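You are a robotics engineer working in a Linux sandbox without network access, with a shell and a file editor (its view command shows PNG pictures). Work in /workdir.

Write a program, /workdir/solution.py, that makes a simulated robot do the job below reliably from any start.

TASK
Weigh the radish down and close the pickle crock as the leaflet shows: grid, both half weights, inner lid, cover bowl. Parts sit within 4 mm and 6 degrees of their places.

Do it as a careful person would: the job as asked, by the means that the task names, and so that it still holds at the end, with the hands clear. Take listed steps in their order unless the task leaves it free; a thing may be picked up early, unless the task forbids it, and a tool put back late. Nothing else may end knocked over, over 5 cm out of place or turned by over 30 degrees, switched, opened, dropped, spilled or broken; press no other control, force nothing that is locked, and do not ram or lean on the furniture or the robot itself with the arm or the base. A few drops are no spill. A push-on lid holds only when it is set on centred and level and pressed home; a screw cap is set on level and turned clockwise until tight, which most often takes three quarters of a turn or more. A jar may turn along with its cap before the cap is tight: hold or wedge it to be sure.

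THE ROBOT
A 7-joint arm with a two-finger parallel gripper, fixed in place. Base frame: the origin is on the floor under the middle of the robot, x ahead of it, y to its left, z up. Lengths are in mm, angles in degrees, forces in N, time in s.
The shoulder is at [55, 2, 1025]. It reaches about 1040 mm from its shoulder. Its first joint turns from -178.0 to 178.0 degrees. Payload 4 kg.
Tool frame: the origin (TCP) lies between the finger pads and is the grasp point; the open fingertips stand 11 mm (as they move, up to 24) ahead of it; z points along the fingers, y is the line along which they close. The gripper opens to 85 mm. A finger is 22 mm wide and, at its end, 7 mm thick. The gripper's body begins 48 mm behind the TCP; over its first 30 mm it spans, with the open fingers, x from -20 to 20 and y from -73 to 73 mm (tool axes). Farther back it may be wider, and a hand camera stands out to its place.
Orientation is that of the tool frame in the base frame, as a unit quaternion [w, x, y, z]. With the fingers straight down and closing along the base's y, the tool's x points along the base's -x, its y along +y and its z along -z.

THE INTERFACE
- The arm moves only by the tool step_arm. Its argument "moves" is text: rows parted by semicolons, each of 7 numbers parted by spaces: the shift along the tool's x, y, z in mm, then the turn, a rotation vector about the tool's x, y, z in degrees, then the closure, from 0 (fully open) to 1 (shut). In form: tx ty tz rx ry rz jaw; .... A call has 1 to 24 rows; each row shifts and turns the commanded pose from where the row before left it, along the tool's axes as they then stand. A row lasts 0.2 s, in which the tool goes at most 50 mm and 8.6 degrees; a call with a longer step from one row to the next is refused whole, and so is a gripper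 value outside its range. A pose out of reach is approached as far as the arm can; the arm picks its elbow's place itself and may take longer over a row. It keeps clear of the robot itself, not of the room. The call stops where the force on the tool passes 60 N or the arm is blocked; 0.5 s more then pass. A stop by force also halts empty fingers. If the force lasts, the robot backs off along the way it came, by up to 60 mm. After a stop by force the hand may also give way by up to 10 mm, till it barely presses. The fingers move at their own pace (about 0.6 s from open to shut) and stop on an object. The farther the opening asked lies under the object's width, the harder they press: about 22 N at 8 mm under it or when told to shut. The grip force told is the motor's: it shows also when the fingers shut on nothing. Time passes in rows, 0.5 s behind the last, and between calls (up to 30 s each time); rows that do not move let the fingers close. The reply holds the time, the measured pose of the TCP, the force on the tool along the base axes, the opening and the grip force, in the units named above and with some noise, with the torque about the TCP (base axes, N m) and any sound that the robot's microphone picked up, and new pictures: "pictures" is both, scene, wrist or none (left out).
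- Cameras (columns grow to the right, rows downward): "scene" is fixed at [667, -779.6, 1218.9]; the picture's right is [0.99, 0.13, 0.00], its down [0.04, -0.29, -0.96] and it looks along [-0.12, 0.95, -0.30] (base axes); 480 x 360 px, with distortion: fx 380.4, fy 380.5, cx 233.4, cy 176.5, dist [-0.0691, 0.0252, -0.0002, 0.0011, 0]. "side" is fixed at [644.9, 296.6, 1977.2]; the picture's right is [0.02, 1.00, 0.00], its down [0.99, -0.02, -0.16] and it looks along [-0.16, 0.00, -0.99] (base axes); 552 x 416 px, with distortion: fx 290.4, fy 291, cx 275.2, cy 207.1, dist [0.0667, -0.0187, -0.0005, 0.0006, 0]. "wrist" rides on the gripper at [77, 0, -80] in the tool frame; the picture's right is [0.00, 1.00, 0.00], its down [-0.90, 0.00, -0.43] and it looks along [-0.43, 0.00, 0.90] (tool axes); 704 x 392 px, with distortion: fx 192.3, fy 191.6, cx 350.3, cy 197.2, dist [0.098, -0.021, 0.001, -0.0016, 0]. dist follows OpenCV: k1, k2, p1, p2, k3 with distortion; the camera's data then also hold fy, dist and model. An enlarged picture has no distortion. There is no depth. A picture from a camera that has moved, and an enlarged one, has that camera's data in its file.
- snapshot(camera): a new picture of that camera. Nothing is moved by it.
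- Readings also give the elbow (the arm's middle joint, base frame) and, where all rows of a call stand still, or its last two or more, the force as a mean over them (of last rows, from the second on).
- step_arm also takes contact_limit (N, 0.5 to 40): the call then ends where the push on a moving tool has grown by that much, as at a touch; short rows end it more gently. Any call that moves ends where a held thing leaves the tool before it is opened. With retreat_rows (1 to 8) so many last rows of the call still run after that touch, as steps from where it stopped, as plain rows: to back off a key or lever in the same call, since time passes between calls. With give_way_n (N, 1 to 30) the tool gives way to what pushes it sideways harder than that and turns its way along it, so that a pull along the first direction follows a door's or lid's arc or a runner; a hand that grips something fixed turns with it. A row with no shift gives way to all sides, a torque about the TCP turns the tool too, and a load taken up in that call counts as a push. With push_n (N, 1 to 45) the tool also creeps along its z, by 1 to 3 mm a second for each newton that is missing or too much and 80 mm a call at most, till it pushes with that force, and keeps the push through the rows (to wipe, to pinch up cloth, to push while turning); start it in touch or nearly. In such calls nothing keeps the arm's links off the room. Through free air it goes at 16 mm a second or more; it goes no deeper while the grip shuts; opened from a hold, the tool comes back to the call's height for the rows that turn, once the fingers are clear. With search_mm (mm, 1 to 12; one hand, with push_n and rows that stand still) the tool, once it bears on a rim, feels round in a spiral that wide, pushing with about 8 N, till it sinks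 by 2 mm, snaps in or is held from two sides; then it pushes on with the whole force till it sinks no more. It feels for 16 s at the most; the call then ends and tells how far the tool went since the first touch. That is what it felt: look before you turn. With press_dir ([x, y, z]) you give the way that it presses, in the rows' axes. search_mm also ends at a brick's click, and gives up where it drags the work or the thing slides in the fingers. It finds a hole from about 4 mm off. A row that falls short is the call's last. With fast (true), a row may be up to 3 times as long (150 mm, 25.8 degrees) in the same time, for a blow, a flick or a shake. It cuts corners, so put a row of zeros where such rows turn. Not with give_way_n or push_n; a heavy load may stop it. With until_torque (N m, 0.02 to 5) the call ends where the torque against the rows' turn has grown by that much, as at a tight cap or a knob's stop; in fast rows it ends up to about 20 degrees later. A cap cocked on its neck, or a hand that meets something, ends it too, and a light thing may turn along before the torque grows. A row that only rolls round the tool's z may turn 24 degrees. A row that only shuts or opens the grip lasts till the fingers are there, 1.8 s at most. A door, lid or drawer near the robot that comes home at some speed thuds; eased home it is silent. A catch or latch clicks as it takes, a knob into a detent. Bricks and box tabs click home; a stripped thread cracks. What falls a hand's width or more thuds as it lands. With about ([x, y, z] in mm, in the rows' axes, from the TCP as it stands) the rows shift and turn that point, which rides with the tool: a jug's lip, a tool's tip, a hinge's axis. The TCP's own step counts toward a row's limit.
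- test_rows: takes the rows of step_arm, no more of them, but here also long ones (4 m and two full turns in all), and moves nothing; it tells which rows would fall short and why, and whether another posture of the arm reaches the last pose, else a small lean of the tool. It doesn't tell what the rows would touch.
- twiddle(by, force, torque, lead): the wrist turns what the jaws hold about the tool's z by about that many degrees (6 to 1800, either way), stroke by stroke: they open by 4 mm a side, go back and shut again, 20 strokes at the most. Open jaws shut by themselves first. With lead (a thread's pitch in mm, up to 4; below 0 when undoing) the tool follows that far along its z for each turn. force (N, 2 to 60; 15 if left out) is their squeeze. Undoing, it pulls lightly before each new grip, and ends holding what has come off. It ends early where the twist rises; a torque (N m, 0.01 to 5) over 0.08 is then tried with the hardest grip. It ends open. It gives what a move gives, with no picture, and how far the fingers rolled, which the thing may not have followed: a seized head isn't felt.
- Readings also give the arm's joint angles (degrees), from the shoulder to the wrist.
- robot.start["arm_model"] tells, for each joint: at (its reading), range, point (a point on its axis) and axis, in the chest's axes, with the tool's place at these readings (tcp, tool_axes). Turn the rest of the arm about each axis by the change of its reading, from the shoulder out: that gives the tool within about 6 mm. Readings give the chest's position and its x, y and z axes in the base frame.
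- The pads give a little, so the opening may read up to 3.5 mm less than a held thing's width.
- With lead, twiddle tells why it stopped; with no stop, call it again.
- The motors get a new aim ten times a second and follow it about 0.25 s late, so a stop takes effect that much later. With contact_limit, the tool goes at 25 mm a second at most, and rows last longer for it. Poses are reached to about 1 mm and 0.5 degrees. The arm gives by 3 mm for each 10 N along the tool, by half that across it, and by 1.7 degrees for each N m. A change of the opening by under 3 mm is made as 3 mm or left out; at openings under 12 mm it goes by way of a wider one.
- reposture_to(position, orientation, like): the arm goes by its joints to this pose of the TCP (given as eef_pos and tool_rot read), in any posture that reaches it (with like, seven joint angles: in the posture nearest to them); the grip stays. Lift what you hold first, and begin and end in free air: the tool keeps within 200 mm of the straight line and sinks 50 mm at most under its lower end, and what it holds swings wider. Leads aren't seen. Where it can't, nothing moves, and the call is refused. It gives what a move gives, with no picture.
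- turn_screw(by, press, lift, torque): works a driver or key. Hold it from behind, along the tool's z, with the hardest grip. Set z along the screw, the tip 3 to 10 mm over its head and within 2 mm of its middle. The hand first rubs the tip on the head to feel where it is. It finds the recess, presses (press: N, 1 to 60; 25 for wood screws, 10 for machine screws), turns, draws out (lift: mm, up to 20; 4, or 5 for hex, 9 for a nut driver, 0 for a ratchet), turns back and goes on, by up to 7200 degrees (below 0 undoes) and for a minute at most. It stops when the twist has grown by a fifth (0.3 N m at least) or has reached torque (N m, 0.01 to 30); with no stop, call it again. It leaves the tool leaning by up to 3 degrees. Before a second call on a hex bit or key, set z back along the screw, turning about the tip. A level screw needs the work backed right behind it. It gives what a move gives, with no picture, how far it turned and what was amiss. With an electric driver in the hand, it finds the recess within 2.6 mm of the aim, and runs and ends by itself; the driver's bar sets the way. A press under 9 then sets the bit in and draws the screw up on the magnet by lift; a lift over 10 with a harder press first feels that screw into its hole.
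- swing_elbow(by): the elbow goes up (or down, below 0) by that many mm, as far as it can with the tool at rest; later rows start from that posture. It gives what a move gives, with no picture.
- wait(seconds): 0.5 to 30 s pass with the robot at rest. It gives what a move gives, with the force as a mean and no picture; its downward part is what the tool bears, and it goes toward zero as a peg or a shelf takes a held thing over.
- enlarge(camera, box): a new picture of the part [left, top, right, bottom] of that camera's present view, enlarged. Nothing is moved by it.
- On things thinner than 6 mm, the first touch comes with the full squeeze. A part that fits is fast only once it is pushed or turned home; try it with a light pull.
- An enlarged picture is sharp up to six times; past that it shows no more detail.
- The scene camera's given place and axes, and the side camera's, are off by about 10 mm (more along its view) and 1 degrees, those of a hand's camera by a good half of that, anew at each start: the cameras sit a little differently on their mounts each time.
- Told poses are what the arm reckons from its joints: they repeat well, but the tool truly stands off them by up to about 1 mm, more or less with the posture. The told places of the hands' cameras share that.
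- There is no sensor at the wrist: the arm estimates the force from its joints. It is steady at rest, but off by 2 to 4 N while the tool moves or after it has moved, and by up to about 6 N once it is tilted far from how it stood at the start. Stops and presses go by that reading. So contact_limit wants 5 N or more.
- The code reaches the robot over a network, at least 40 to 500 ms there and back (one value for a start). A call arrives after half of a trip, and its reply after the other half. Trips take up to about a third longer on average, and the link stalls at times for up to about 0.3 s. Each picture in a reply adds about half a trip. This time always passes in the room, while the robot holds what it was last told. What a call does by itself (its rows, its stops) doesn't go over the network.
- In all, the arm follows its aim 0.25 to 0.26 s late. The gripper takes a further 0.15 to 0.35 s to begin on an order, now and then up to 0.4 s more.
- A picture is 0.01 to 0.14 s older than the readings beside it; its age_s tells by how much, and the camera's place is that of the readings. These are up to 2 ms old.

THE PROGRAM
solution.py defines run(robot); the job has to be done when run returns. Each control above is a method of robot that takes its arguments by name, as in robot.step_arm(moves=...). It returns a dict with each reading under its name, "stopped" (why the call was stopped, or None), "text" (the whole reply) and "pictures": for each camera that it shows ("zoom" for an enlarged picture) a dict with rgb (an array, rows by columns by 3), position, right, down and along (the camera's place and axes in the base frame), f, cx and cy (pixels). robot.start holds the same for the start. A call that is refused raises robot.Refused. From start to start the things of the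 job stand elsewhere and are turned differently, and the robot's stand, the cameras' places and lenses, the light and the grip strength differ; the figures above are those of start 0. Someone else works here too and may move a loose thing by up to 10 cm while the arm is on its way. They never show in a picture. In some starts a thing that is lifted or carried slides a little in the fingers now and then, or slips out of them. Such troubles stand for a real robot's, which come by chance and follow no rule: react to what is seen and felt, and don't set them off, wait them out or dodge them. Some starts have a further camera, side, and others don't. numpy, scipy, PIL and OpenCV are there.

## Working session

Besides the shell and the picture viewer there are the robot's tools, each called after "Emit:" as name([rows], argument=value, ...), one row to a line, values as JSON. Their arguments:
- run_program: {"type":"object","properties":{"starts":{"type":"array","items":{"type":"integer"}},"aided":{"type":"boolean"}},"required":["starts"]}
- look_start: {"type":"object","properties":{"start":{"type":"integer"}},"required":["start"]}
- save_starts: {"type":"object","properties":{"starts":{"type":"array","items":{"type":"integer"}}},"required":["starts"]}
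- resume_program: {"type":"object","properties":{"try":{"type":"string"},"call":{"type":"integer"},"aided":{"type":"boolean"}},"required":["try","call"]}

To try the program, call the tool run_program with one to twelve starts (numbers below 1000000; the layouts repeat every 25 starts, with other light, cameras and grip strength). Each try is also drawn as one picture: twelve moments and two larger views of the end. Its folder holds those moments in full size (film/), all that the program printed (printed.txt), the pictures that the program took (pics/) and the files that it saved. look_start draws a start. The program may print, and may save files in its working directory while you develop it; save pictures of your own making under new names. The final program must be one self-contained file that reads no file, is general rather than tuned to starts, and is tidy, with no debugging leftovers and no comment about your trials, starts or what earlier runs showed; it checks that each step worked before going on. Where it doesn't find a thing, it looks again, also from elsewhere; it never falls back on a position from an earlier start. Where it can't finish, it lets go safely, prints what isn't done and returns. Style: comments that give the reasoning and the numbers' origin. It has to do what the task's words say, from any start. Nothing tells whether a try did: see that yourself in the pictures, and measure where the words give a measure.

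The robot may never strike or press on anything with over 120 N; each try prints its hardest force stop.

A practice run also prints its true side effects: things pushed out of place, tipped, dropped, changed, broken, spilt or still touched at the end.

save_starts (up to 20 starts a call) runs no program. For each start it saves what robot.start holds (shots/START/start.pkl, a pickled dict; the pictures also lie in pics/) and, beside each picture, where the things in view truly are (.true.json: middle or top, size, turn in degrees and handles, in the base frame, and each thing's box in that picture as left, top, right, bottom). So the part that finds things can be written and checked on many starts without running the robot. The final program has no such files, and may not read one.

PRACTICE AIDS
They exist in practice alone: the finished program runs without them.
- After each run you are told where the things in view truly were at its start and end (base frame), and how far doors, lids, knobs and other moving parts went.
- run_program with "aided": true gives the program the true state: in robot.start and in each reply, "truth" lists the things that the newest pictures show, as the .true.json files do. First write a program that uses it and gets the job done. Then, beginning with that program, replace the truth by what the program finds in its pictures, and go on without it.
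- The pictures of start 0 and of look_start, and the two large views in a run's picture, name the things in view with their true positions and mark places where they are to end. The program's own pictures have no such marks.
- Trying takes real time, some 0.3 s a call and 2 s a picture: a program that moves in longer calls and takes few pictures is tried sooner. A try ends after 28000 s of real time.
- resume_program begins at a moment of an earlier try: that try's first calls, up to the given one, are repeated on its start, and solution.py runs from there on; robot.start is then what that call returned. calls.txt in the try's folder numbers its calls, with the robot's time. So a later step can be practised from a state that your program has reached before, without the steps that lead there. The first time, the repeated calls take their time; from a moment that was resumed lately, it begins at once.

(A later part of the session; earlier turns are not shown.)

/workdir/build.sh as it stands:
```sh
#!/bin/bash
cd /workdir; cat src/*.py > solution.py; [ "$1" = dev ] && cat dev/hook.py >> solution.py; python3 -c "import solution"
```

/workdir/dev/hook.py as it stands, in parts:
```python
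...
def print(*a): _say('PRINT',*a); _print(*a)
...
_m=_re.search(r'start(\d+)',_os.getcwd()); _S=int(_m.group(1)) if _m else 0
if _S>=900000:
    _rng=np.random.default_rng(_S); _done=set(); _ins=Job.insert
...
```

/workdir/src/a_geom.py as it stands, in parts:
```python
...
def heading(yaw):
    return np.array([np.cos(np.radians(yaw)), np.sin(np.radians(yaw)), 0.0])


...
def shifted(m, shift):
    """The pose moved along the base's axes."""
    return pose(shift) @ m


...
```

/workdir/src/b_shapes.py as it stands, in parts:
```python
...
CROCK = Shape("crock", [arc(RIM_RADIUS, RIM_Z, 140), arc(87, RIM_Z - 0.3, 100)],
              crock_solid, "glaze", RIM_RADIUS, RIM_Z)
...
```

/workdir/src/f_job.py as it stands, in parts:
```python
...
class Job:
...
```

Emit:
run_program(starts=[912504,912405,911606,922507,922408,921609,920210,910211], aided=true)

```text
start 912504: the program ran to its end; ended at 475 s after 263 calls; force stops 0; side effects: none; picture: runs/026_start912504/film.png
truly, at the start (base frame, mm): bamboo grid middle [505.0, 185.0, 754.0], turned -77.0 degrees; half weight middle [498.0, 335.0, 756.0], turned 62.0 degrees; half weight middle [381.0, 481.0, 756.0], turned 49.0 degrees; inner lid middle [410.0, -280.0, 755.0], turned 60.0 degrees; cover bowl middle [576.0, -326.0, 784.0], turned 93.0 degrees; pickle crock middle [580.0, 0.0, 824.0], turned -90.0 degrees
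truly, at the end (base frame, mm): bamboo grid middle [580.0, 0.0, 872.0], turned 90.0 degrees; half weight middle [608.0, 0.0, 879.0], turned -90.0 degrees; half weight middle [551.0, 0.0, 879.0], turned 90.0 degrees; inner lid middle [574.0, -11.0, 920.0], turned 81.0 degrees; cover bowl middle [576.0, -326.0, 784.0], turned 93.0 degrees; pickle crock middle [580.0, 0.0, 824.0], turned -90.0 degrees
DROP grid 21 [([2.0, 1.0, 168.0], 56)]
Trouble with the grid: forced.
DROP inner lid 14 [([-11.0, 6.0, 181.0], 11)]
Trouble with the inner lid: forced.
Trouble with the inner lid: the inner lid is nowhere to be seen.
Trouble with the inner lid: the inner lid is nowhere to be seen.
Trouble with the inner lid: the inner lid is nowhere to be seen.
Trouble with the inner lid: the inner lid is nowhere to be seen.
Trouble with the inner lid: the inner lid is nowhere to be seen.
Trouble with the inner lid: the inner lid is nowhere to be seen.
Not done, as the inner lid could not be seated. Not in place: inner lid, cover bowl.

start 912405: the program ran to its end; ended at 382 s after 230 calls; force stops 0; side effects: none; picture: runs/026_start912405/film.png
truly, at the start (base frame, mm): bamboo grid middle [517.0, 216.0, 754.0], turned -71.0 degrees; half weight middle [347.0, 34.0, 756.0], turned -164.0 degrees; half weight middle [413.0, 437.0, 756.0], turned -148.0 degrees; inner lid middle [344.0, -111.0, 755.0], turned 143.0 degrees; cover bowl middle [452.0, -319.0, 784.0], turned -125.0 degrees; pickle crock middle [530.0, 0.0, 824.0], turned -90.0 degrees
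truly, at the end (base frame, mm): bamboo grid middle [530.0, 0.0, 872.0], turned -90.0 degrees; half weight middle [559.0, 0.0, 879.0], turned -90.0 degrees; half weight middle [501.0, 0.0, 879.0], turned 90.0 degrees; inner lid middle [506.0, -26.0, 923.0], turned 169.0 degrees; cover bowl middle [452.0, -319.0, 784.0], turned -125.0 degrees; pickle crock middle [530.0, 0.0, 824.0], turned -90.0 degrees
Trouble with the inner lid: the fingers read 0 mm, so they do not hold its handle.
Trouble with the inner lid: the fingers read 0 mm, so they do not hold its handle.
DROP inner lid 35 [([-27.0, 23.0, 183.0], 0)]
Trouble with the inner lid: forced.
Trouble with the inner lid: the inner lid is nowhere to be seen.
Trouble with the inner lid: the inner lid is nowhere to be seen.
Trouble with the inner lid: the inner lid is nowhere to be seen.
Trouble with the inner lid: the inner lid is nowhere to be seen.
Not done, as the inner lid could not be seated. Not in place: inner lid, cover bowl.

start 911606: the program ran to its end; ended at 315 s after 173 calls; force stops 0; side effects: none; picture: runs/026_start911606/film.png
truly, at the start (base frame, mm): bamboo grid middle [446.0, 55.0, 754.0], turned 96.0 degrees; half weight middle [544.0, 196.0, 756.0], turned -78.0 degrees; half weight middle [492.0, 319.0, 756.0], turned 135.0 degrees; inner lid middle [546.0, -351.0, 755.0], turned -80.0 degrees; cover bowl middle [543.0, -583.0, 784.0], turned 68.0 degrees; pickle crock middle [480.0, -150.0, 824.0], turned -90.0 degrees
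truly, at the end (base frame, mm): bamboo grid middle [479.0, -150.0, 872.0], turned -90.0 degrees; half weight middle [507.0, -150.0, 879.0], turned -90.0 degrees; half weight middle [451.0, -150.0, 879.0], turned 90.0 degrees; inner lid middle [479.0, -149.0, 916.0], turned -83.0 degrees; cover bowl middle [480.0, -150.0, 916.0], turned 104.0 degrees; pickle crock middle [480.0, -150.0, 824.0], turned -90.0 degrees
DROP cover bowl 12 [([1.0, 2.0, 177.0], 0)]
Trouble with the cover bowl: forced.
Trouble with the cover bowl: the fingers read 37 mm, so they do not hold its handle.
Trouble with the cover bowl: the fingers read 32 mm, so they do not hold its handle.
The cover bowl stopped 4 mm over its seat.
The radish is weighed down and the crock is closed.

start 922507: the program ran to its end; ended at 480 s after 267 calls; force stops 0; side effects: none; picture: runs/026_start922507/film.png
truly, at the start (base frame, mm): bamboo grid middle [437.0, -25.0, 754.0], turned -173.0 degrees; half weight middle [661.0, 146.0, 756.0], turned 171.0 degrees; half weight middle [462.0, 246.0, 756.0], turned 113.0 degrees; inner lid middle [562.0, -223.0, 755.0], turned -178.0 degrees; cover bowl middle [492.0, -427.0, 784.0], turned 176.0 degrees; pickle crock middle [630.0, 0.0, 824.0], turned -90.0 degrees
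truly, at the end (base frame, mm): bamboo grid middle [582.0, -7.0, 922.0], turned 90.0 degrees; half weight middle [661.0, 146.0, 756.0], turned 171.0 degrees; half weight middle [462.0, 246.0, 756.0], turned 113.0 degrees; inner lid middle [562.0, -223.0, 755.0], turned -178.0 degrees; cover bowl middle [492.0, -427.0, 784.0], turned 176.0 degrees; pickle crock middle [630.0, 0.0, 824.0], turned -90.0 degrees
DROP grid 50 [([-7.0, 48.0, 182.0], 0)]
Trouble with the grid: forced.
Trouble with the grid: the grid is nowhere to be seen.
Trouble with the grid: the grid is nowhere to be seen.
Trouble with the grid: the grid is nowhere to be seen.
Trouble with the grid: the grid is nowhere to be seen.
Trouble with the grid: the grid is nowhere to be seen.
Trouble with the grid: the grid is nowhere to be seen.
Not done, as the grid could not be seated. Not in place: grid, half weight, half weight, inner lid, cover bowl.

start 922408: the program ran to its end; ended at 305 s after 174 calls; force stops 0; side effects: crock lid was dropped, not set down; crock bowl was dropped, not set down; picture: runs/026_start922408/film.png
truly, at the start (base frame, mm): bamboo grid middle [293.0, -110.0, 754.0], turned -102.0 degrees; half weight middle [411.0, 145.0, 756.0], turned 150.0 degrees; half weight middle [363.0, 278.0, 756.0], turned 47.0 degrees; inner lid middle [392.0, -355.0, 755.0], turned 58.0 degrees; cover bowl middle [444.0, -530.0, 784.0], turned -97.0 degrees; leaflet middle [695.0, 304.0, 873.0], turned -94.0 degrees; pickle crock middle [480.0, -150.0, 824.0], turned -90.0 degrees
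truly, at the end (base frame, mm): bamboo grid middle [482.0, -150.0, 872.0], turned -90.0 degrees; half weight middle [510.0, -151.0, 879.0], turned -91.0 degrees; half weight middle [451.0, -150.0, 879.0], turned 89.0 degrees; inner lid middle [481.0, -150.0, 916.0], turned 170.0 degrees; cover bowl middle [481.0, -149.0, 916.0], turned -28.0 degrees; pickle crock middle [480.0, -150.0, 824.0], turned -90.0 degrees
DROP inner lid 63 [([-125.0, 68.0, 15.0], 0)]
Trouble with the inner lid: forced.
DROP cover bowl 85 [([-512.0, 69.0, 44.0], 0)]
Trouble with the cover bowl: forced.
The radish is weighed down and the crock is closed.

start 921609: the program ran to its end; ended at 560 s after 304 calls; force stops 0; side effects: none; picture: runs/026_start921609/film.png
truly, at the start (base frame, mm): bamboo grid middle [247.0, 359.0, 754.0], turned 79.0 degrees; half weight middle [327.0, 503.0, 756.0], turned 128.0 degrees; half weight middle [56.0, 508.0, 756.0], turned -48.0 degrees; inner lid middle [517.0, 37.0, 755.0], turned 10.0 degrees; cover bowl middle [693.0, 135.0, 784.0], turned 66.0 degrees; pickle crock middle [516.0, 304.0, 824.0], turned -45.0 degrees
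truly, at the end (base frame, mm): bamboo grid middle [516.0, 305.0, 872.0], turned -45.0 degrees; half weight middle [537.0, 325.0, 879.0], turned -45.0 degrees; half weight middle [495.0, 284.0, 879.0], turned 135.0 degrees; inner lid middle [516.0, 304.0, 916.0], turned 55.0 degrees; cover bowl middle [762.0, 158.0, 789.0], turned -59.0 degrees; pickle crock middle [516.0, 304.0, 824.0], turned -45.0 degrees
Trouble with the half weight: it is no longer where it was.
Trouble with the half weight: the fingers read 0 mm, so they do not hold its handle.
Trouble with the cover bowl: the fingers read 37 mm, so they do not hold its handle.
Trouble with the cover bowl: the fingers read 0 mm, so they do not hold its handle.
DROP cover bowl 61 [([-277.0, -71.0, 49.0], 142)]
Trouble with the cover bowl: forced.
Trouble with the cover bowl: the cover bowl is nowhere to be seen.
Trouble with the cover bowl: the cover bowl is nowhere to be seen.
Trouble with the cover bowl: the cover bowl is nowhere to be seen.
Trouble with the cover bowl: the cover bowl is nowhere to be seen.
Not done, as the cover bowl could not be seated. Not in place: cover bowl.

start 920210: the program ran to its end; ended at 897 s after 395 calls; force stops 0; side effects: none; picture: runs/026_start920210/film.png
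truly, at the start (base frame, mm): bamboo grid middle [271.0, 291.0, 754.0], turned 83.0 degrees; half weight middle [171.0, 549.0, 756.0], turned -12.0 degrees; half weight middle [136.0, 722.0, 756.0], turned 57.0 degrees; inner lid middle [386.0, 111.0, 755.0], turned -21.0 degrees; cover bowl middle [602.0, 11.0, 784.0], turned 122.0 degrees
truly, at the end (base frame, mm): bamboo grid middle [410.0, 411.0, 872.0], turned 135.0 degrees; half weight middle [430.0, 430.0, 879.0], turned -46.0 degrees; half weight middle [186.0, 420.0, 762.0], turned 48.0 degrees; inner lid middle [386.0, 111.0, 755.0], turned -21.0 degrees; cover bowl middle [602.0, 11.0, 784.0], turned 122.0 degrees; pickle crock middle [410.0, 410.0, 824.0], turned -45.0 degrees
DROP half weight 125 [([267.0, 74.0, 16.0], 0), ([165.0, 154.0, 22.0], 90)]
Trouble with the half weight: forced.
Trouble with the half weight: the half weight is nowhere to be seen.
Trouble with the half weight: the half weight is nowhere to be seen.
Trouble with the half weight: the half weight is nowhere to be seen.
Trouble with the half weight: the half weight is nowhere to be seen.
Trouble with the half weight: the half weight is nowhere to be seen.
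Trouble with the half weight: the half weight is nowhere to be seen.
Trouble with the half weight: the half weight is nowhere to be seen.
Not done, as the half weight could not be seated. Not in place: half weight, inner lid, cover bowl.

start 910211: the program ran to its end; ended at 206 s after 113 calls; force stops 0; side effects: none; picture: runs/026_start910211/film.png
truly, at the start (base frame, mm): bamboo grid middle [217.0, 399.0, 754.0], turned 73.0 degrees; half weight middle [355.0, 517.0, 756.0], turned -90.0 degrees; half weight middle [121.0, 492.0, 756.0], turned 22.0 degrees; inner lid middle [363.0, 135.0, 755.0], turned -22.0 degrees; cover bowl middle [721.0, -10.0, 784.0], turned 132.0 degrees; pickle crock middle [445.0, 375.0, 824.0], turned -45.0 degrees
truly, at the end (base frame, mm): bamboo grid middle [447.0, 374.0, 872.0], turned -46.0 degrees; half weight middle [421.0, 361.0, 889.0], turned 124.0 degrees; half weight middle [121.0, 492.0, 756.0], turned 22.0 degrees; inner lid middle [363.0, 135.0, 755.0], turned -22.0 degrees; cover bowl middle [721.0, -10.0, 784.0], turned 132.0 degrees; pickle crock middle [445.0, 375.0, 824.0], turned -45.0 degrees
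Trouble with the grid: it is no longer where it was.
DROP half weight 18 [([8.0, 26.0, 149.0], 35), ([313.0, 146.0, 16.0], 0)]
Trouble with the half weight: forced.
Trouble with the half weight: the fingers did not get down beside its handle.
Trouble with the half weight: the arm finds no way to grip it there.
Trouble with the half weight: the fingers did not get down beside its handle.
Trouble with the half weight: the fingers did not get down beside its handle.
Trouble with the half weight: the fingers did not get down beside its handle.
Trouble with the half weight: the fingers did not get down beside its handle.
Not done, as the half weight could not be seated. Not in place: half weight, half weight, inner lid, cover bowl.
```

```bash
cd /workdir && python3 - <<'EOF'
p='dev/hook.py'; s=open(p).read()
s=s.replace("if _S>=900000:","if 900000<=_S<930000:")
s+='''
if 930000<=_S<940000:      # force the regrasp once for each part in the mask
    _done=set(); _pl=Job.plan
    def _pl2(self,shape,place,seats):
        k=len(self.placed)
        if k not in _done and (_S//100%100)>>k&1: _done.add(k); print('FORCE PARK',shape.name); return None
        return _pl(self,shape,place,seats)
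    Job.plan=_pl2
if 940000<=_S<950000:      # make the crock's known place stale
    _done=set(); _ca=Job.carry; _rng=np.random.default_rng(_S)
    def _ca2(self,shape,place):
        k=len(self.placed)
        if k not in _done and (_S//100%100)>>k&1:
            _done.add(k); print('STALE CROCK',shape.name); self.crock=shifted(self.crock,_rng.uniform(40,100)*heading(_rng.uniform(0,360)))
        return _ca(self,shape,place)
    Job.carry=_ca2
'''
open(p,'w').write(s)
EOF
./build.sh dev
```

```text
(no output)
```

Emit:
run_program(starts=[933116,930722,943103], aided=true)

```text
start 933116: the program ran to its end; ended at 477 s after 217 calls; force stops 0; side effects: none; picture: runs/027_start933116/film.png
truly, at the start (base frame, mm): bamboo grid middle [331.0, 619.0, 754.0], turned -134.0 degrees; half weight middle [177.0, 572.0, 756.0], turned 88.0 degrees; half weight middle [45.0, 738.0, 756.0], turned 148.0 degrees; inner lid middle [640.0, 372.0, 755.0], turned 25.0 degrees; cover bowl middle [682.0, 173.0, 784.0], turned -139.0 degrees; pickle crock middle [445.0, 446.0, 824.0], turned -45.0 degrees
truly, at the end (base frame, mm): bamboo grid middle [445.0, 445.0, 872.0], turned -45.0 degrees; half weight middle [425.0, 425.0, 879.0], turned 135.0 degrees; half weight middle [466.0, 466.0, 879.0], turned -45.0 degrees; inner lid middle [445.0, 446.0, 916.0], turned 56.0 degrees; cover bowl middle [445.0, 446.0, 916.0], turned -108.0 degrees; pickle crock middle [445.0, 446.0, 824.0], turned -45.0 degrees
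FORCE PARK grid
FORCE PARK half weight
FORCE PARK half weight
FORCE PARK inner lid
FORCE PARK cover bowl
The radish is weighed down and the crock is closed.

start 930722: the program ran to its end; ended at 383 s after 209 calls; force stops 0; side effects: none; picture: runs/027_start930722/film.png
truly, at the start (base frame, mm): bamboo grid middle [124.0, 439.0, 754.0], turned -70.0 degrees; half weight middle [211.0, 548.0, 756.0], turned -157.0 degrees; half weight middle [23.0, 744.0, 756.0], turned -146.0 degrees; inner lid middle [456.0, 239.0, 755.0], turned -43.0 degrees; cover bowl middle [584.0, 28.0, 784.0], turned 119.0 degrees; pickle crock middle [375.0, 446.0, 824.0], turned -45.0 degrees
truly, at the end (base frame, mm): bamboo grid middle [376.0, 446.0, 872.0], turned -45.0 degrees; half weight middle [354.0, 427.0, 879.0], turned 135.0 degrees; half weight middle [396.0, 466.0, 879.0], turned -45.0 degrees; inner lid middle [375.0, 446.0, 916.0], turned -30.0 degrees; cover bowl middle [375.0, 446.0, 916.0], turned 162.0 degrees; pickle crock middle [375.0, 446.0, 824.0], turned -45.0 degrees
FORCE PARK grid
Trouble with the grid: it is no longer where it was.
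FORCE PARK half weight
FORCE PARK half weight
Trouble with the inner lid: the fingers read 0 mm, so they do not hold its handle.
The radish is weighed down and the crock is closed.

start 943103: the program ran to its end; ended at 501 s after 298 calls; force stops 0; side effects: none; picture: runs/027_start943103/film.png
truly, at the start (base frame, mm): bamboo grid middle [161.0, 485.0, 754.0], turned 114.0 degrees; half weight middle [321.0, 539.0, 756.0], turned -110.0 degrees; half weight middle [19.0, 611.0, 756.0], turned 115.0 degrees; inner lid middle [323.0, 305.0, 755.0], turned 163.0 degrees; cover bowl middle [547.0, 247.0, 784.0], turned 103.0 degrees; pickle crock middle [445.0, 446.0, 824.0], turned -45.0 degrees
truly, at the end (base frame, mm): bamboo grid middle [446.0, 446.0, 872.0], turned 135.0 degrees; half weight middle [467.0, 465.0, 879.0], turned -45.0 degrees; half weight middle [425.0, 426.0, 879.0], turned 135.0 degrees; inner lid middle [445.0, 445.0, 916.0], turned 118.0 degrees; cover bowl middle [445.0, 446.0, 916.0], turned 118.0 degrees; pickle crock middle [445.0, 446.0, 824.0], turned -45.0 degrees
STALE CROCK grid
Trouble with the grid: the crock is no longer where it was.
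Trouble with the grid: it is no longer where it was.
STALE CROCK half weight
Trouble with the half weight: the crock is no longer where it was.
STALE CROCK half weight
Trouble with the half weight: the crock is no longer where it was.
STALE CROCK inner lid
Trouble with the inner lid: the crock is no longer where it was.
STALE CROCK cover bowl
Trouble with the cover bowl: the crock is no longer where it was.
The radish is weighed down and the crock is closed.
```

```bash
cd /workdir; ls; cat build.sh; wc -l src/*.py; cat src/a_geom.py src/b_shapes.py
```

```text
build.sh
dev
mont.py
old
ov.py
pics
runs
shots
solution.py
src
start0
tmp
#!/bin/bash
cd /workdir; cat src/*.py > solution.py; [ "$1" = dev ] && cat dev/hook.py >> solution.py; python3 -c "import solution"
   96 src/a_geom.py
  177 src/b_shapes.py
  178 src/c_view.py
   80 src/d_find.py
  121 src/e_arm.py
  447 src/f_job.py
 1099 total
import itertools
from dataclasses import dataclass, replace
from functools import cached_property, lru_cache

import cv2
import numpy as np
from scipy.optimize import least_squares
from scipy.spatial.transform import Rotation

# ---------------------------------------------------------------------------
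# Poses: 4 x 4 matrices, mm and degrees
# ---------------------------------------------------------------------------

UP = np.array([0.0, 0.0, 1.0])
inv = np.linalg.inv
norm = np.linalg.norm


def pose(shift=(0, 0, 0), turn=(0, 0, 0)):
    """A pose from a shift and a rotation vector."""
    m = np.eye(4)
    m[:3, :3] = cv2.Rodrigues(np.radians(np.array(turn, float)))[0]
    m[:3, 3] = shift
    return m


def upright(place, yaw=0.0):
    return pose(place, (0, 0, yaw))


def fingers_down(place, yaw, pitch=0.0):
    """A tool pose with its x towards yaw; a pitch swings the fingers that way too."""
    return upright(place, yaw) @ pose(turn=(180, 0, 0)) @ pose(turn=(0, pitch, 0))


def apply(m, points):
    """Points carried by a pose, or by each of a stack of poses."""
    shift = m[:3, 3] if m.ndim == 2 else m[:, None, :3, 3]
    return np.asarray(points, float) @ m[..., :3, :3].swapaxes(-1, -2) + shift


def turn_of(m):
    return Rotation.from_matrix(m[:3, :3]).as_rotvec(degrees=True)


def bearing(vector):
    return np.degrees(np.arctan2(vector[1], vector[0]))


def heading(yaw):
    return np.array([np.cos(np.radians(yaw)), np.sin(np.radians(yaw)), 0.0])


def wrap(angle, period=360.0):
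    return (angle + period / 2) % period - period / 2


def yaw_of(m):
    return bearing(m[:3, 0])


def tilt_of(m):
    """The angle between a pose's z and the vertical, whether z points up or down."""
    return np.degrees(np.arccos(min(1.0, abs(m[2, 2]))))


def shifted(m, shift):
    """The pose moved along the base's axes."""
    return pose(shift) @ m


def at_height(m, z):
    return shifted(m, (z - m[2, 3]) * UP)


def gap(a, b):
    """The level distance between two poses."""
    return norm(a[:2, 3] - b[:2, 3])


def unit(vectors):
    return vectors / (norm(vectors, axis=-1, keepdims=True) + 1e-12)


def between(value, low, high):
    return (value > low) & (value < high)


def lattice(*ranges):
    return np.array(list(itertools.product(*ranges)), float)


class Trouble(Exception):
    """A step did not work out; the message says what was seen or felt."""


# ---------------------------------------------------------------------------
# Shapes. Sizes are measured on enlarged pictures of the parts and of the hand.
# A part's frame stands on its underside, on the crock's axis once it is seated.
# ---------------------------------------------------------------------------

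def edge_rows(points, tangents, slopes):
    """Edge points as rows of place, tangent and the normals of the faces below and above.

    Without slopes it is a crease that always shows. With them (the elevations of these
    normals) it is rounded, and shows sharply only where it is the outline.
    """
    out = np.cross(tangents, UP)
    faces = [np.cos(s) * out + np.sin(s) * UP for s in np.radians(slopes)]
    return np.hstack([points, tangents, *(faces or [np.zeros((len(points), 6))])])


def arc(radius, z, count, first=0.0, last=360.0, centre=(0, 0), slopes=()):
    a = np.radians(first + (last - first) * (np.arange(count) + 0.5) / count)
    out = np.c_[np.cos(a), np.sin(a), 0 * a]
    return edge_rows(radius * out + [*centre, z], np.cross(UP, out), slopes)


def line(start, end, count, slopes=()):
    along, s = np.subtract(end, start), (np.arange(count)[:, None] + 0.5) / count
    return edge_rows(start + s * along, np.tile(unit(along), (count, 1)), slopes)


def turned_outline(profile, count):
    """The circles that can be the outline of a smooth body with this (radius, z) profile."""
    rise = np.diff(np.array(profile, float), axis=0)
    slopes = list(np.degrees(np.arctan2(-rise[:, 0], rise[:, 1])))
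    return [arc(r, z, count, slopes=pair)
            for (r, z), pair in zip(profile[1:], zip(slopes, slopes[1:]))]


def radius_of(p, y=0.0):
    return np.hypot(p[..., 0], p[..., 1] - y)


@dataclass(eq=False)
class Shape:
    """What the camera and the hand need to know of a thing."""

    name: str
    curves: list            # its edges
    solid: object           # (points, margin) -> which of them lie in the grown body
    material: str = ""      # a key of View.tones
    radius: float = 0       # of its outline from above ...
    level: float = 0        # ... which lies at this height ...
    flat: float = -np.inf   # ... and is cut off straight below this y
    period: int = 0         # it looks the same after this turn; 0 if it is round
    seat: float = 0         # its underside's height over the table when it is in place
    handle: tuple = (0, 0, 0)       # where the fingertips go: 3 mm over the handle's foot
    width: float = 0                # of the handle
    grip_yaws: tuple = tuple(range(0, 360, 30))     # of the tool's x, in its own frame
    grip_shifts: tuple = (0,)                       # along its x, for a long handle

    def __post_init__(self):
        self.edges = np.vstack(self.curves)


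RIM_RADIUS, RIM_Z = 91.0, 156.0                 # the moat's outer rim
NECK_BORE, NECK_RADIUS, NECK_Z = 53.0, 58.0, 168.0
BAR = np.array([46.0, 4.0, 28.0])               # the grid's handle: half its length and width, its top
WEIGHT_FLAT, WEIGHT_RADIUS, KNOB_Y = 5.0, 50.0, 24.0
BOWL_PROFILE = [(64, 0), (64.6, 1), (66.9, 39.7), (65.7, 49.2), (58, 61.5), (42, 70), (22, 74)]


def crock_solid(p, margin):
    r, z = radius_of(p), p[..., 2]
    outside = np.interp(z, [0, 40, 85, 122, 130, RIM_Z], [60, 79, 88, 70, 77, RIM_RADIUS]) + margin
    moat = between(r, NECK_RADIUS + margin, np.interp(z, [132, RIM_Z], [74, 87]) - margin) & (z > 132)
    top = np.where(r < NECK_RADIUS + margin, NECK_Z, RIM_Z)
    return between(r, NECK_BORE - margin, outside) & between(z, 0, top + margin) & ~moat


def grid_solid(p, margin):
    return (np.abs(p) < BAR + margin).all(-1) & (p[..., 2] > 5)


def weight_solid(p, margin):
    half = (radius_of(p) < WEIGHT_RADIUS + margin) & (p[..., 1] > WEIGHT_FLAT - margin)
    top = np.where(radius_of(p, KNOB_Y) < 10.5 + margin, 32, 13.5)
    return half & between(p[..., 2], -margin, top + margin)


def lid_solid(p, margin):
    top = np.where(radius_of(p) < 11.5 + margin, 30, 10.5)
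    return (radius_of(p) < 58 + margin) & between(p[..., 2], 7 - margin, top + margin)


def bowl_solid(p, margin):
    r, z = zip(*BOWL_PROFILE)
    return (radius_of(p) < np.interp(p[..., 2], z, r) + margin) & between(p[..., 2], -margin, 88 + margin)


def grid_curves():
    """The ring, the bar along x, and the slats across it: 8.5 mm wide, every 12.5 mm."""
    curves = [arc(50.5, 5.5, 70), arc(45.2, 5.8, 70)]
    for side in (1, -1):
        curves.append(line((-43, BAR[1] * side, 26.8), (43, BAR[1] * side, 26.8), 30))
        for x in side * np.array([4.25, 8.25, 16.75, 20.75, 29.25, 33.25]):
            end = np.sqrt(42 ** 2 - x ** 2) - 3
            curves += [line((x, 7 * half, 4.6), (x, end * half, 4.6), 5) for half in (1, -1)]
    return curves


def weight_curves():
    """The knob's top, and the slab's bevelled edges."""
    curves = [arc(9, 32, 30, centre=(0, KNOB_Y))]
    for z, slopes in ((1.1, (-90, 0)), (13.2, (0, 90))):
        curves += [arc(49.7, z, 60, 8, 172, slopes=slopes),
                   line((-47, WEIGHT_FLAT, z), (47, WEIGHT_FLAT, z), 40, slopes)]
    return curves


CROCK = Shape("crock", [arc(RIM_RADIUS, RIM_Z, 140), arc(87, RIM_Z - 0.3, 100)],
              crock_solid, "glaze", RIM_RADIUS, RIM_Z)
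GRID = Shape("grid", grid_curves(), grid_solid, "bamboo", 50.5, 5, period=180,
             seat=118, handle=(0, 0, 8), width=8, grip_yaws=(0, 180), grip_shifts=(0, -7, 7, -14, 14))
SUNK_GRID = replace(GRID, curves=GRID.curves[2:])       # without its ring, which the brine's edge mimics
WEIGHT = Shape("half weight", weight_curves(), weight_solid, "stone", WEIGHT_RADIUS, 13, WEIGHT_FLAT, 360,
               seat=123, handle=(0, KNOB_Y, 16.5), width=21, grip_yaws=tuple(range(0, 360, 10)))
LID = Shape("inner lid", [arc(57.8, 11, 110), arc(10, 30.5, 20), arc(12, 28.3, 20)], lid_solid, "glaze", 58, 10,
            seat=161, handle=(0, 0, 15), width=23.5)
BOWL = Shape("cover bowl", [*turned_outline(BOWL_PROFILE, 110), arc(19.9, 88.4, 30), arc(23.6, 87.7, 30)],
             bowl_solid, "porcelain", 67, 44,
             seat=132, handle=(0, 0, 74), width=47.5)


def fingertip(opening):
    """How far the tips stand ahead of the TCP: the fingers swing on 57 mm links."""
    return np.sqrt(57.0 ** 2 - (opening / 2 - 5.8) ** 2) - 32.6


def finger_section(opening, z):
    """How far the fingers reach out at that tool z: along the tool's x, and along its y."""
    tip = fingertip(opening)
    heights = [-75, tip - 57, tip - 45, tip - 33, tip - 8, tip]
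    return (np.interp(z, heights, [20, 19, 11, 11, 11, 11]),
            np.interp(z, heights, opening / 2 + np.array([76 - opening / 2, 35, 30, 15, 13, 8])))


def finger_shape(opening):
    """The pads' edges that face the wrist camera, and all of the hand that can hide things."""
    tip, curves = fingertip(opening), []
    root = tip - 37.5
    for side in (1, -1):
        # A pad is 22 by 7 mm; of these 7, the first 1.8 are dark rubber and the rest pale metal.
        inner, metal, outer = side * (opening / 2 + np.array([0.2, 1.8, 7]))
        curves += [line((11, metal, root + 1), (11, metal, tip - 6), 20),
                   line((11, outer, root + 1), (11, outer, tip - 6), 20),
                   line((-11, inner, root + 1), (-11, inner, tip - 6), 20),
                   line((11, metal + side / 2, root), (11, outer - side / 2, root), 10),
                   line((9.5, inner + side, tip - 1.5), (9.5, outer - side, tip - 1.5), 10),
                   line((-5, inner, tip), (5, inner, tip), 8)]

    def solid(p, margin):
        x, y, z = np.abs(p[..., 0]), np.abs(p[..., 1]), p[..., 2]
        thick, wide = finger_section(opening, z)
        apart = (y > opening / 2 - margin) | (z < -48 + margin)
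        return apart & (x < thick + margin) & (y < wide + margin) & (z < tip + margin)

    return Shape("fingers", curves, solid)


def hand_points(opening):
    """Points all over the hand, in the tool frame: the fingers, the body and what is bolted to it."""
    points = [lattice((-x, 0, x), (-y, 0, y), [z]) for z in np.linspace(-90, fingertip(opening), 24)
              for x, y in [finger_section(opening, z)]]
    boxes = [((-38, 38), (-38, 38), (-150, -90)),           # body
             ((38, 100), (-20, 20), (-127, -93)),           # wrist camera and its bracket
             ((-59, -32), (-18, 18), (-131, -90)),          # cable box
             ((-46, 80), (-46, 46), (-175, -150))]          # the arm's last link
    return np.vstack(points + [lattice(*(np.linspace(*span, 5) for span in box)) for box in boxes])
```

```bash
cd /workdir; cat src/c_view.py src/d_find.py
```

```text
# ---------------------------------------------------------------------------
# Pictures, and fitting shapes to the edges in them
# ---------------------------------------------------------------------------

def sample(image, at):
    """The image's values at pixel positions (an array of shape n x m x 2)."""
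    return cv2.remap(image.astype(np.float32), at.astype(np.float32), None, cv2.INTER_LINEAR,
                     borderMode=cv2.BORDER_REPLICATE)


def blurred(image, sigma):
    return cv2.GaussianBlur(image.astype(np.float32), (0, 0), sigma)


def ramp(value, zero, one):
    return np.clip((value - zero) / (one - zero), 0, 1)


def edge_field(image, blur):
    """Edge direction as a doubled angle (two channels), near unit length on clear edges.

    Strength is levelled off so that a faint outline counts as much as a highlight.
    """
    gx, gy = (cv2.Sobel(image, cv2.CV_32F, *d, scale=1 / 8) for d in ((1, 0), (0, 1)))
    field = blurred(np.dstack([(gx * gx - gy * gy).sum(-1), (2 * gx * gy).sum(-1),
                               (gx * gx + gy * gy).sum(-1)]), blur)
    return field[..., :2] / (field[..., 2:] + 4)


class View:
    """One wrist picture, with the poses of the tool and of the camera (eye) that took it."""

    def __init__(self, picture, tool, mount, opening):
        self.rgb = np.asarray(picture["rgb"], np.float32)
        # The square root evens out contrast and grain between light and shade.
        self.image = blurred(16 * np.sqrt(self.rgb), 0.8)
        self.size = np.array(self.rgb.shape[1::-1])
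        self.focal = np.array([picture["f"], picture.get("fy", picture["f"])])
        self.centre = np.array([picture["cx"], picture["cy"]])
        self.lens = picture.get("dist", np.zeros(5))
        self.tool, self.eye = tool, tool @ mount
        self.fingers = finger_shape(opening)

    def pixels(self, points):
        """Where points in the camera's frame appear; those outside the lens's field go far off."""
        z = np.maximum(points[..., 2], 1e-3)
        x, y = points[..., 0] / z, points[..., 1] / z
        k1, k2, p1, p2, _ = self.lens
        r2 = np.minimum(x * x + y * y, 4.5)
        k = 1 + k1 * r2 + k2 * r2 * r2
        bent = np.stack([x * k + 2 * p1 * x * y + p2 * (r2 + 2 * x * x),
                         y * k + 2 * p2 * x * y + p1 * (r2 + 2 * y * y)], -1)
        return np.clip(bent * self.focal + self.centre, -1e4, 1e4)

    def project(self, points):
        return self.pixels(apply(inv(self.eye), points))

    def frames(self, pixels):
        return between(pixels, 3, self.size - 4).all(-1)

    def shown_edges(self, shape, place, others):
        """The shape's edge points that nothing hides: itself, the fingers or the other (shape, place)."""
        edges = shape.edges
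        points = apply(place, edges[:, :3])
        sight = unit(self.eye[:3, 3] - points)
        own = sight @ place[:3, :3]
        smooth = edges[:, 6:].any(1)
        outline = (own * edges[:, 6:9]).sum(1) * (own * edges[:, 9:]).sum(1) <= 0
        shown = self.frames(self.project(points)) & (outline | ~smooth)
        rays = points[:, None] + sight[:, None] * np.arange(2.0, 190, 2.5)[:, None]
        shown &= ~shape.solid(apply(inv(place), rays), -0.8).any(1)
        for body, at in [(self.fingers, self.tool), *others]:
            if shape is not self.fingers:
                shown &= ~body.solid(apply(inv(at), rays), 0.7).any(1)
        return edges[shown]

    def outline(self, edges, place):
        """Pixel positions and unit normals of edge points."""
        at = self.project(apply(place, edges[:, :3]))
        along = unit(self.project(apply(place, edges[:, :3] + 0.1 * edges[:, 3:6])) - at)
        return at, along[..., ::-1] * [1, -1]

    def seek_edges(self, at, normal, reach):
        """Along each normal, the best edge within reach (pixels): its place, and if there is one."""
        s = np.arange(-np.ceil(reach) - 1.5, np.ceil(reach) + 1.6, 0.5)
        lines = at[:, None] + normal[:, None] * s[:, None]
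        along = (normal[:, ::-1] * [1, -1])[:, None]
        profile = np.mean([sample(self.image, lines + k * along) for k in range(-2, 3)], 0)
        slope = norm(profile[:, 2:] - profile[:, :-2], axis=-1)
        before, peak, after, s = slope[:, :-2], slope[:, 1:-1], slope[:, 2:], s[2:-2]
        merit = np.sqrt(peak) * np.exp(-(s / reach) ** 2) * ((peak >= before) & (peak > after) & (peak > 2))
        best = np.arange(len(at)), merit.argmax(1)
        bend = np.minimum((before - 2 * peak + after)[best], -1e-6)
        offset = s[best[1]] + np.clip(0.25 * (before - after)[best] / bend, -0.5, 0.5)
        return at + normal * offset[:, None], merit[best] > 0

    def fit(self, shape, place, ranges, others=(), pivot=None):
        """Move a shape till its edges fall on the picture's.

        ranges: how far it may shift along and turn about the pivot's axes (its own, unless
        given), either way. Returns its place and the share of its edges that was found.
        """
        pivot = place if pivot is None else pivot
        body, ranges = inv(pivot) @ place, np.array(ranges, float)
        free = np.diag(ranges)[ranges > 0]

        def placing(x):
            move = x @ free
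            return pivot @ pose(move[:3], move[3:]) @ body

        edges = self.shown_edges(shape, place, others)
        if len(edges) < 20:
            return place, 0.0
        scale = self.focal[0] / np.median(apply(inv(self.eye) @ place, edges[:, :3])[:, 2])   # pixels per mm
        # First guesses, spaced so that no edge lies much over 1 mm from where one of them puts it.
        at, normal = self.outline(edges, place)
        sweeps = [np.abs(((self.outline(edges, placing(x))[0] - at) * normal).sum(1)).max() / scale
                  for x in np.eye(len(free))]
        guesses = lattice(*(np.arange(-n, n + 1) / (n + 0.5) for n in (np.array(sweeps) / 2).astype(int)))
        at, n = self.outline(edges, np.array([placing(x) for x in guesses]))
        doubled = np.dstack([n[..., 0] ** 2 - n[..., 1] ** 2, 2 * n[..., 0] * n[..., 1]])
        field = sample(edge_field(self.image, max(1.0, 0.6 * scale)), at)
        scores = ((field * doubled).sum(-1) * self.frames(at)).sum(-1)
        fits = [self.refine(shape, placing, x, others, scale) for x in guesses[np.argsort(-scores)[:4]]]
        return max(fits, key=lambda result: result[1])

    def refine(self, shape, placing, x, others, scale):
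        """Least squares on the edges found near the shape's, in ever narrower bands."""
        for reach in (2.0, 1.2, 0.7, 0.6):
            edges = self.shown_edges(shape, placing(x), others)
            if len(edges) < 20:
                return placing(x), 0.0
            at, normal = self.outline(edges, placing(x))
            window = max(reach * scale, 1.5)
            found, good = self.seek_edges(at, normal, window)

            def misses(x):
                return ((self.project(apply(placing(x), edges[:, :3])) - found) * normal).sum(1)[good] / window

            def residuals(x):
                # A miss of over a third of the band is most likely another edge, so it counts little.
                m = misses(x)
                return np.r_[np.sign(m) * np.sqrt(np.log1p((3 * m) ** 2)), 2 * x]

            x = least_squares(residuals, x, max_nfev=8, ftol=1e-4).x
        return placing(x), (np.abs(misses(x)) < 0.6).sum() / len(edges)

    @cached_property
    def tones(self):
        """Per pixel, how much it looks like each material, from 0 to 1.

        Colours are logarithms of ratios, taken against the wood nearby, so that neither the
        lamp's strength nor a colour cast matters. Wood is the yellowest large surface. Stone
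        and porcelain lie 0.33 under it in green to blue and 0.24 in red to green, the floor
        0.25 in green to blue; in green, the brown glaze is 0.75 darker, porcelain 0.55 lighter.
        """
        red, green, blue = np.log(blurred(self.rgb, 1.0) + 4).transpose(2, 0, 1)
        lit = green > np.percentile(green, 35)
        bare = lit & (np.abs(green - blue - np.percentile((green - blue)[lit], 88) + 0.03) < 0.08)

        def against_wood(channel):
            total, count = (blurred(cv2.resize(m.astype(np.float32), None, fx=1 / 8, fy=1 / 8,
                                               interpolation=cv2.INTER_AREA), 4) for m in (channel * bare, bare))
            wood = (total + 1e-3 * np.median(channel[bare])) / (count + 1e-3)
            return channel - cv2.resize(wood, channel.shape[::-1])

        warm, yellow, light = (against_wood(c) for c in (red - green, green - blue, green))
        grey = ramp(yellow, -0.1, -0.2) * ramp(warm, -0.05, -0.12)
        # Bamboo has the wood's colour; the grid tells by being stripy all over, not just along an edge.
        stripes = np.sqrt(blurred((green - blurred(green, 2.5)) ** 2, 2.5))
        stripy = ramp(stripes, 0.02, 0.045) * ramp(yellow, -0.16, -0.08) * ramp(blurred(light, 3), -0.9, -0.65)
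        return {"wood": ramp(yellow, -0.17, -0.09) * ramp(warm, 0.22, 0.14) * ramp(light, -0.8, -0.55),
                "bamboo": ramp(blurred(stripy, 6), 0.65, 0.85),
                "stone": grey * ramp(light, 0.4, 0.25) * ramp(light, -0.8, -0.55),
                "porcelain": grey * ramp(light, -0.1, 0.15),
                "glaze": ramp(light, -0.2, -0.45) * ramp(warm, -0.22, -0.12)}


# ---------------------------------------------------------------------------
# Spotting things on the wooden table
# ---------------------------------------------------------------------------

CELL = 3.0          # mm per cell of a plan: about a pixel's size at survey height


class Plan:
    """A picture laid out flat, as if all in it stood at one height."""

    def __init__(self, view, z):
        steps = CELL * np.arange(-190, 191)
        x, y = np.meshgrid(view.eye[0, 3] + steps, view.eye[1, 3] + steps)
        self.places = np.dstack([x, y, np.full_like(x, z)])
        self.pixels = view.project(self.places)
        self.shown = view.frames(self.pixels)

    def lay(self, image):
        return sample(image, self.pixels)


@lru_cache(maxsize=None)
def stencils(shape, yaw):
    """Filters for a thing's edges (two), for its inside and for the band of table round it."""
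    count = int(shape.radius / CELL) + 10
    x, y = CELL * np.mgrid[-count:count + 1, -count:count + 1][::-1]
    outside = np.maximum(np.hypot(x, y) - shape.radius, shape.flat - np.dstack([x, y]) @ heading(yaw + 90)[:2])
    edges = shape.edges[np.abs(shape.edges[:, 2] - shape.level) < 5]
    points, along = (apply(upright((0, 0, 0), yaw), edges[:, k:k + 3]) for k in (0, 3))
    near = np.exp(-((x[..., None] - points[:, 0]) ** 2 + (y[..., None] - points[:, 1]) ** 2) / 5)
    near /= near.sum()
    inside, band = outside < -5, between(outside, 8, 26)
    return (near @ (along[:, 1] ** 2 - along[:, 0] ** 2), near @ (-2 * along[:, 0] * along[:, 1]),
            inside / inside.sum(), band / band.sum())


def spot(view, shape, table):
    """The best few (score, place) for a thing standing on a table of that height.

    A good one has the thing's edges and material and has wood round it, which the drawings
    on the leaflet have not. Things in full view score 0.5 to 1, most other places under 0.3.
    """
    plan = Plan(view, table + shape.level)
    field = edge_field(plan.lay(view.image), 1.0)
    layers = [m * plan.shown for m in (field[..., 0], field[..., 1], plan.lay(view.tones[shape.material]),
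                                       plan.lay(view.tones["wood"]))]
    yaws = range(0, shape.period or 1, 15)
    power = 0.3 if shape is GRID else 1         # from afar the grid's fine edges run together
    scores = []
    for yaw in yaws:
        a, b, inside, band = (cv2.filter2D(m, -1, k) for m, k in zip(layers, stencils(shape, yaw)))
        scores.append(ramp(a + b, 0, 1) ** power * inside * ramp(band, 0.1, 0.7))
    best, found = np.max(scores, axis=0), []
    for _ in range(3):
        cell = np.unravel_index(best.argmax(), best.shape)
        yaw = yaws[np.argmax([s[cell] for s in scores])]
        found.append((best[cell], upright([*plan.places[cell][:2], table], yaw)))
        best[norm(plan.places - plan.places[cell], axis=-1) < 45] = 0
    return found


def likeness(view, shape, place):
    """How much the picture shows of the thing's material where the thing should be, from 0 to 1."""
    points = lattice(range(-60, 61, 4), range(-60, 61, 4), [shape.level])
    points = points[(radius_of(points) < 0.75 * shape.radius) & (points[:, 1] > shape.flat + 8)]
    return sample(view.tones[shape.material], view.project(apply(place, points))[None]).mean()


def table_bearing(views, table):
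    """The direction of the longest straight border of the wood: the table's long edge."""
    points = []
    for view in views:
        plan = Plan(view, table)
        wood = blurred(plan.lay(view.tones["wood"]), 1.0)
        points.append(plan.places[between(wood, 0.3, 0.7) & plan.shown])
    points, angles = np.vstack(points), np.arange(0, 180, 0.5)
    votes = [np.unique(points @ heading(a + 90) // (2 * CELL), return_counts=True)[1].max() for a in angles]
    return angles[np.argmax(votes)]
```

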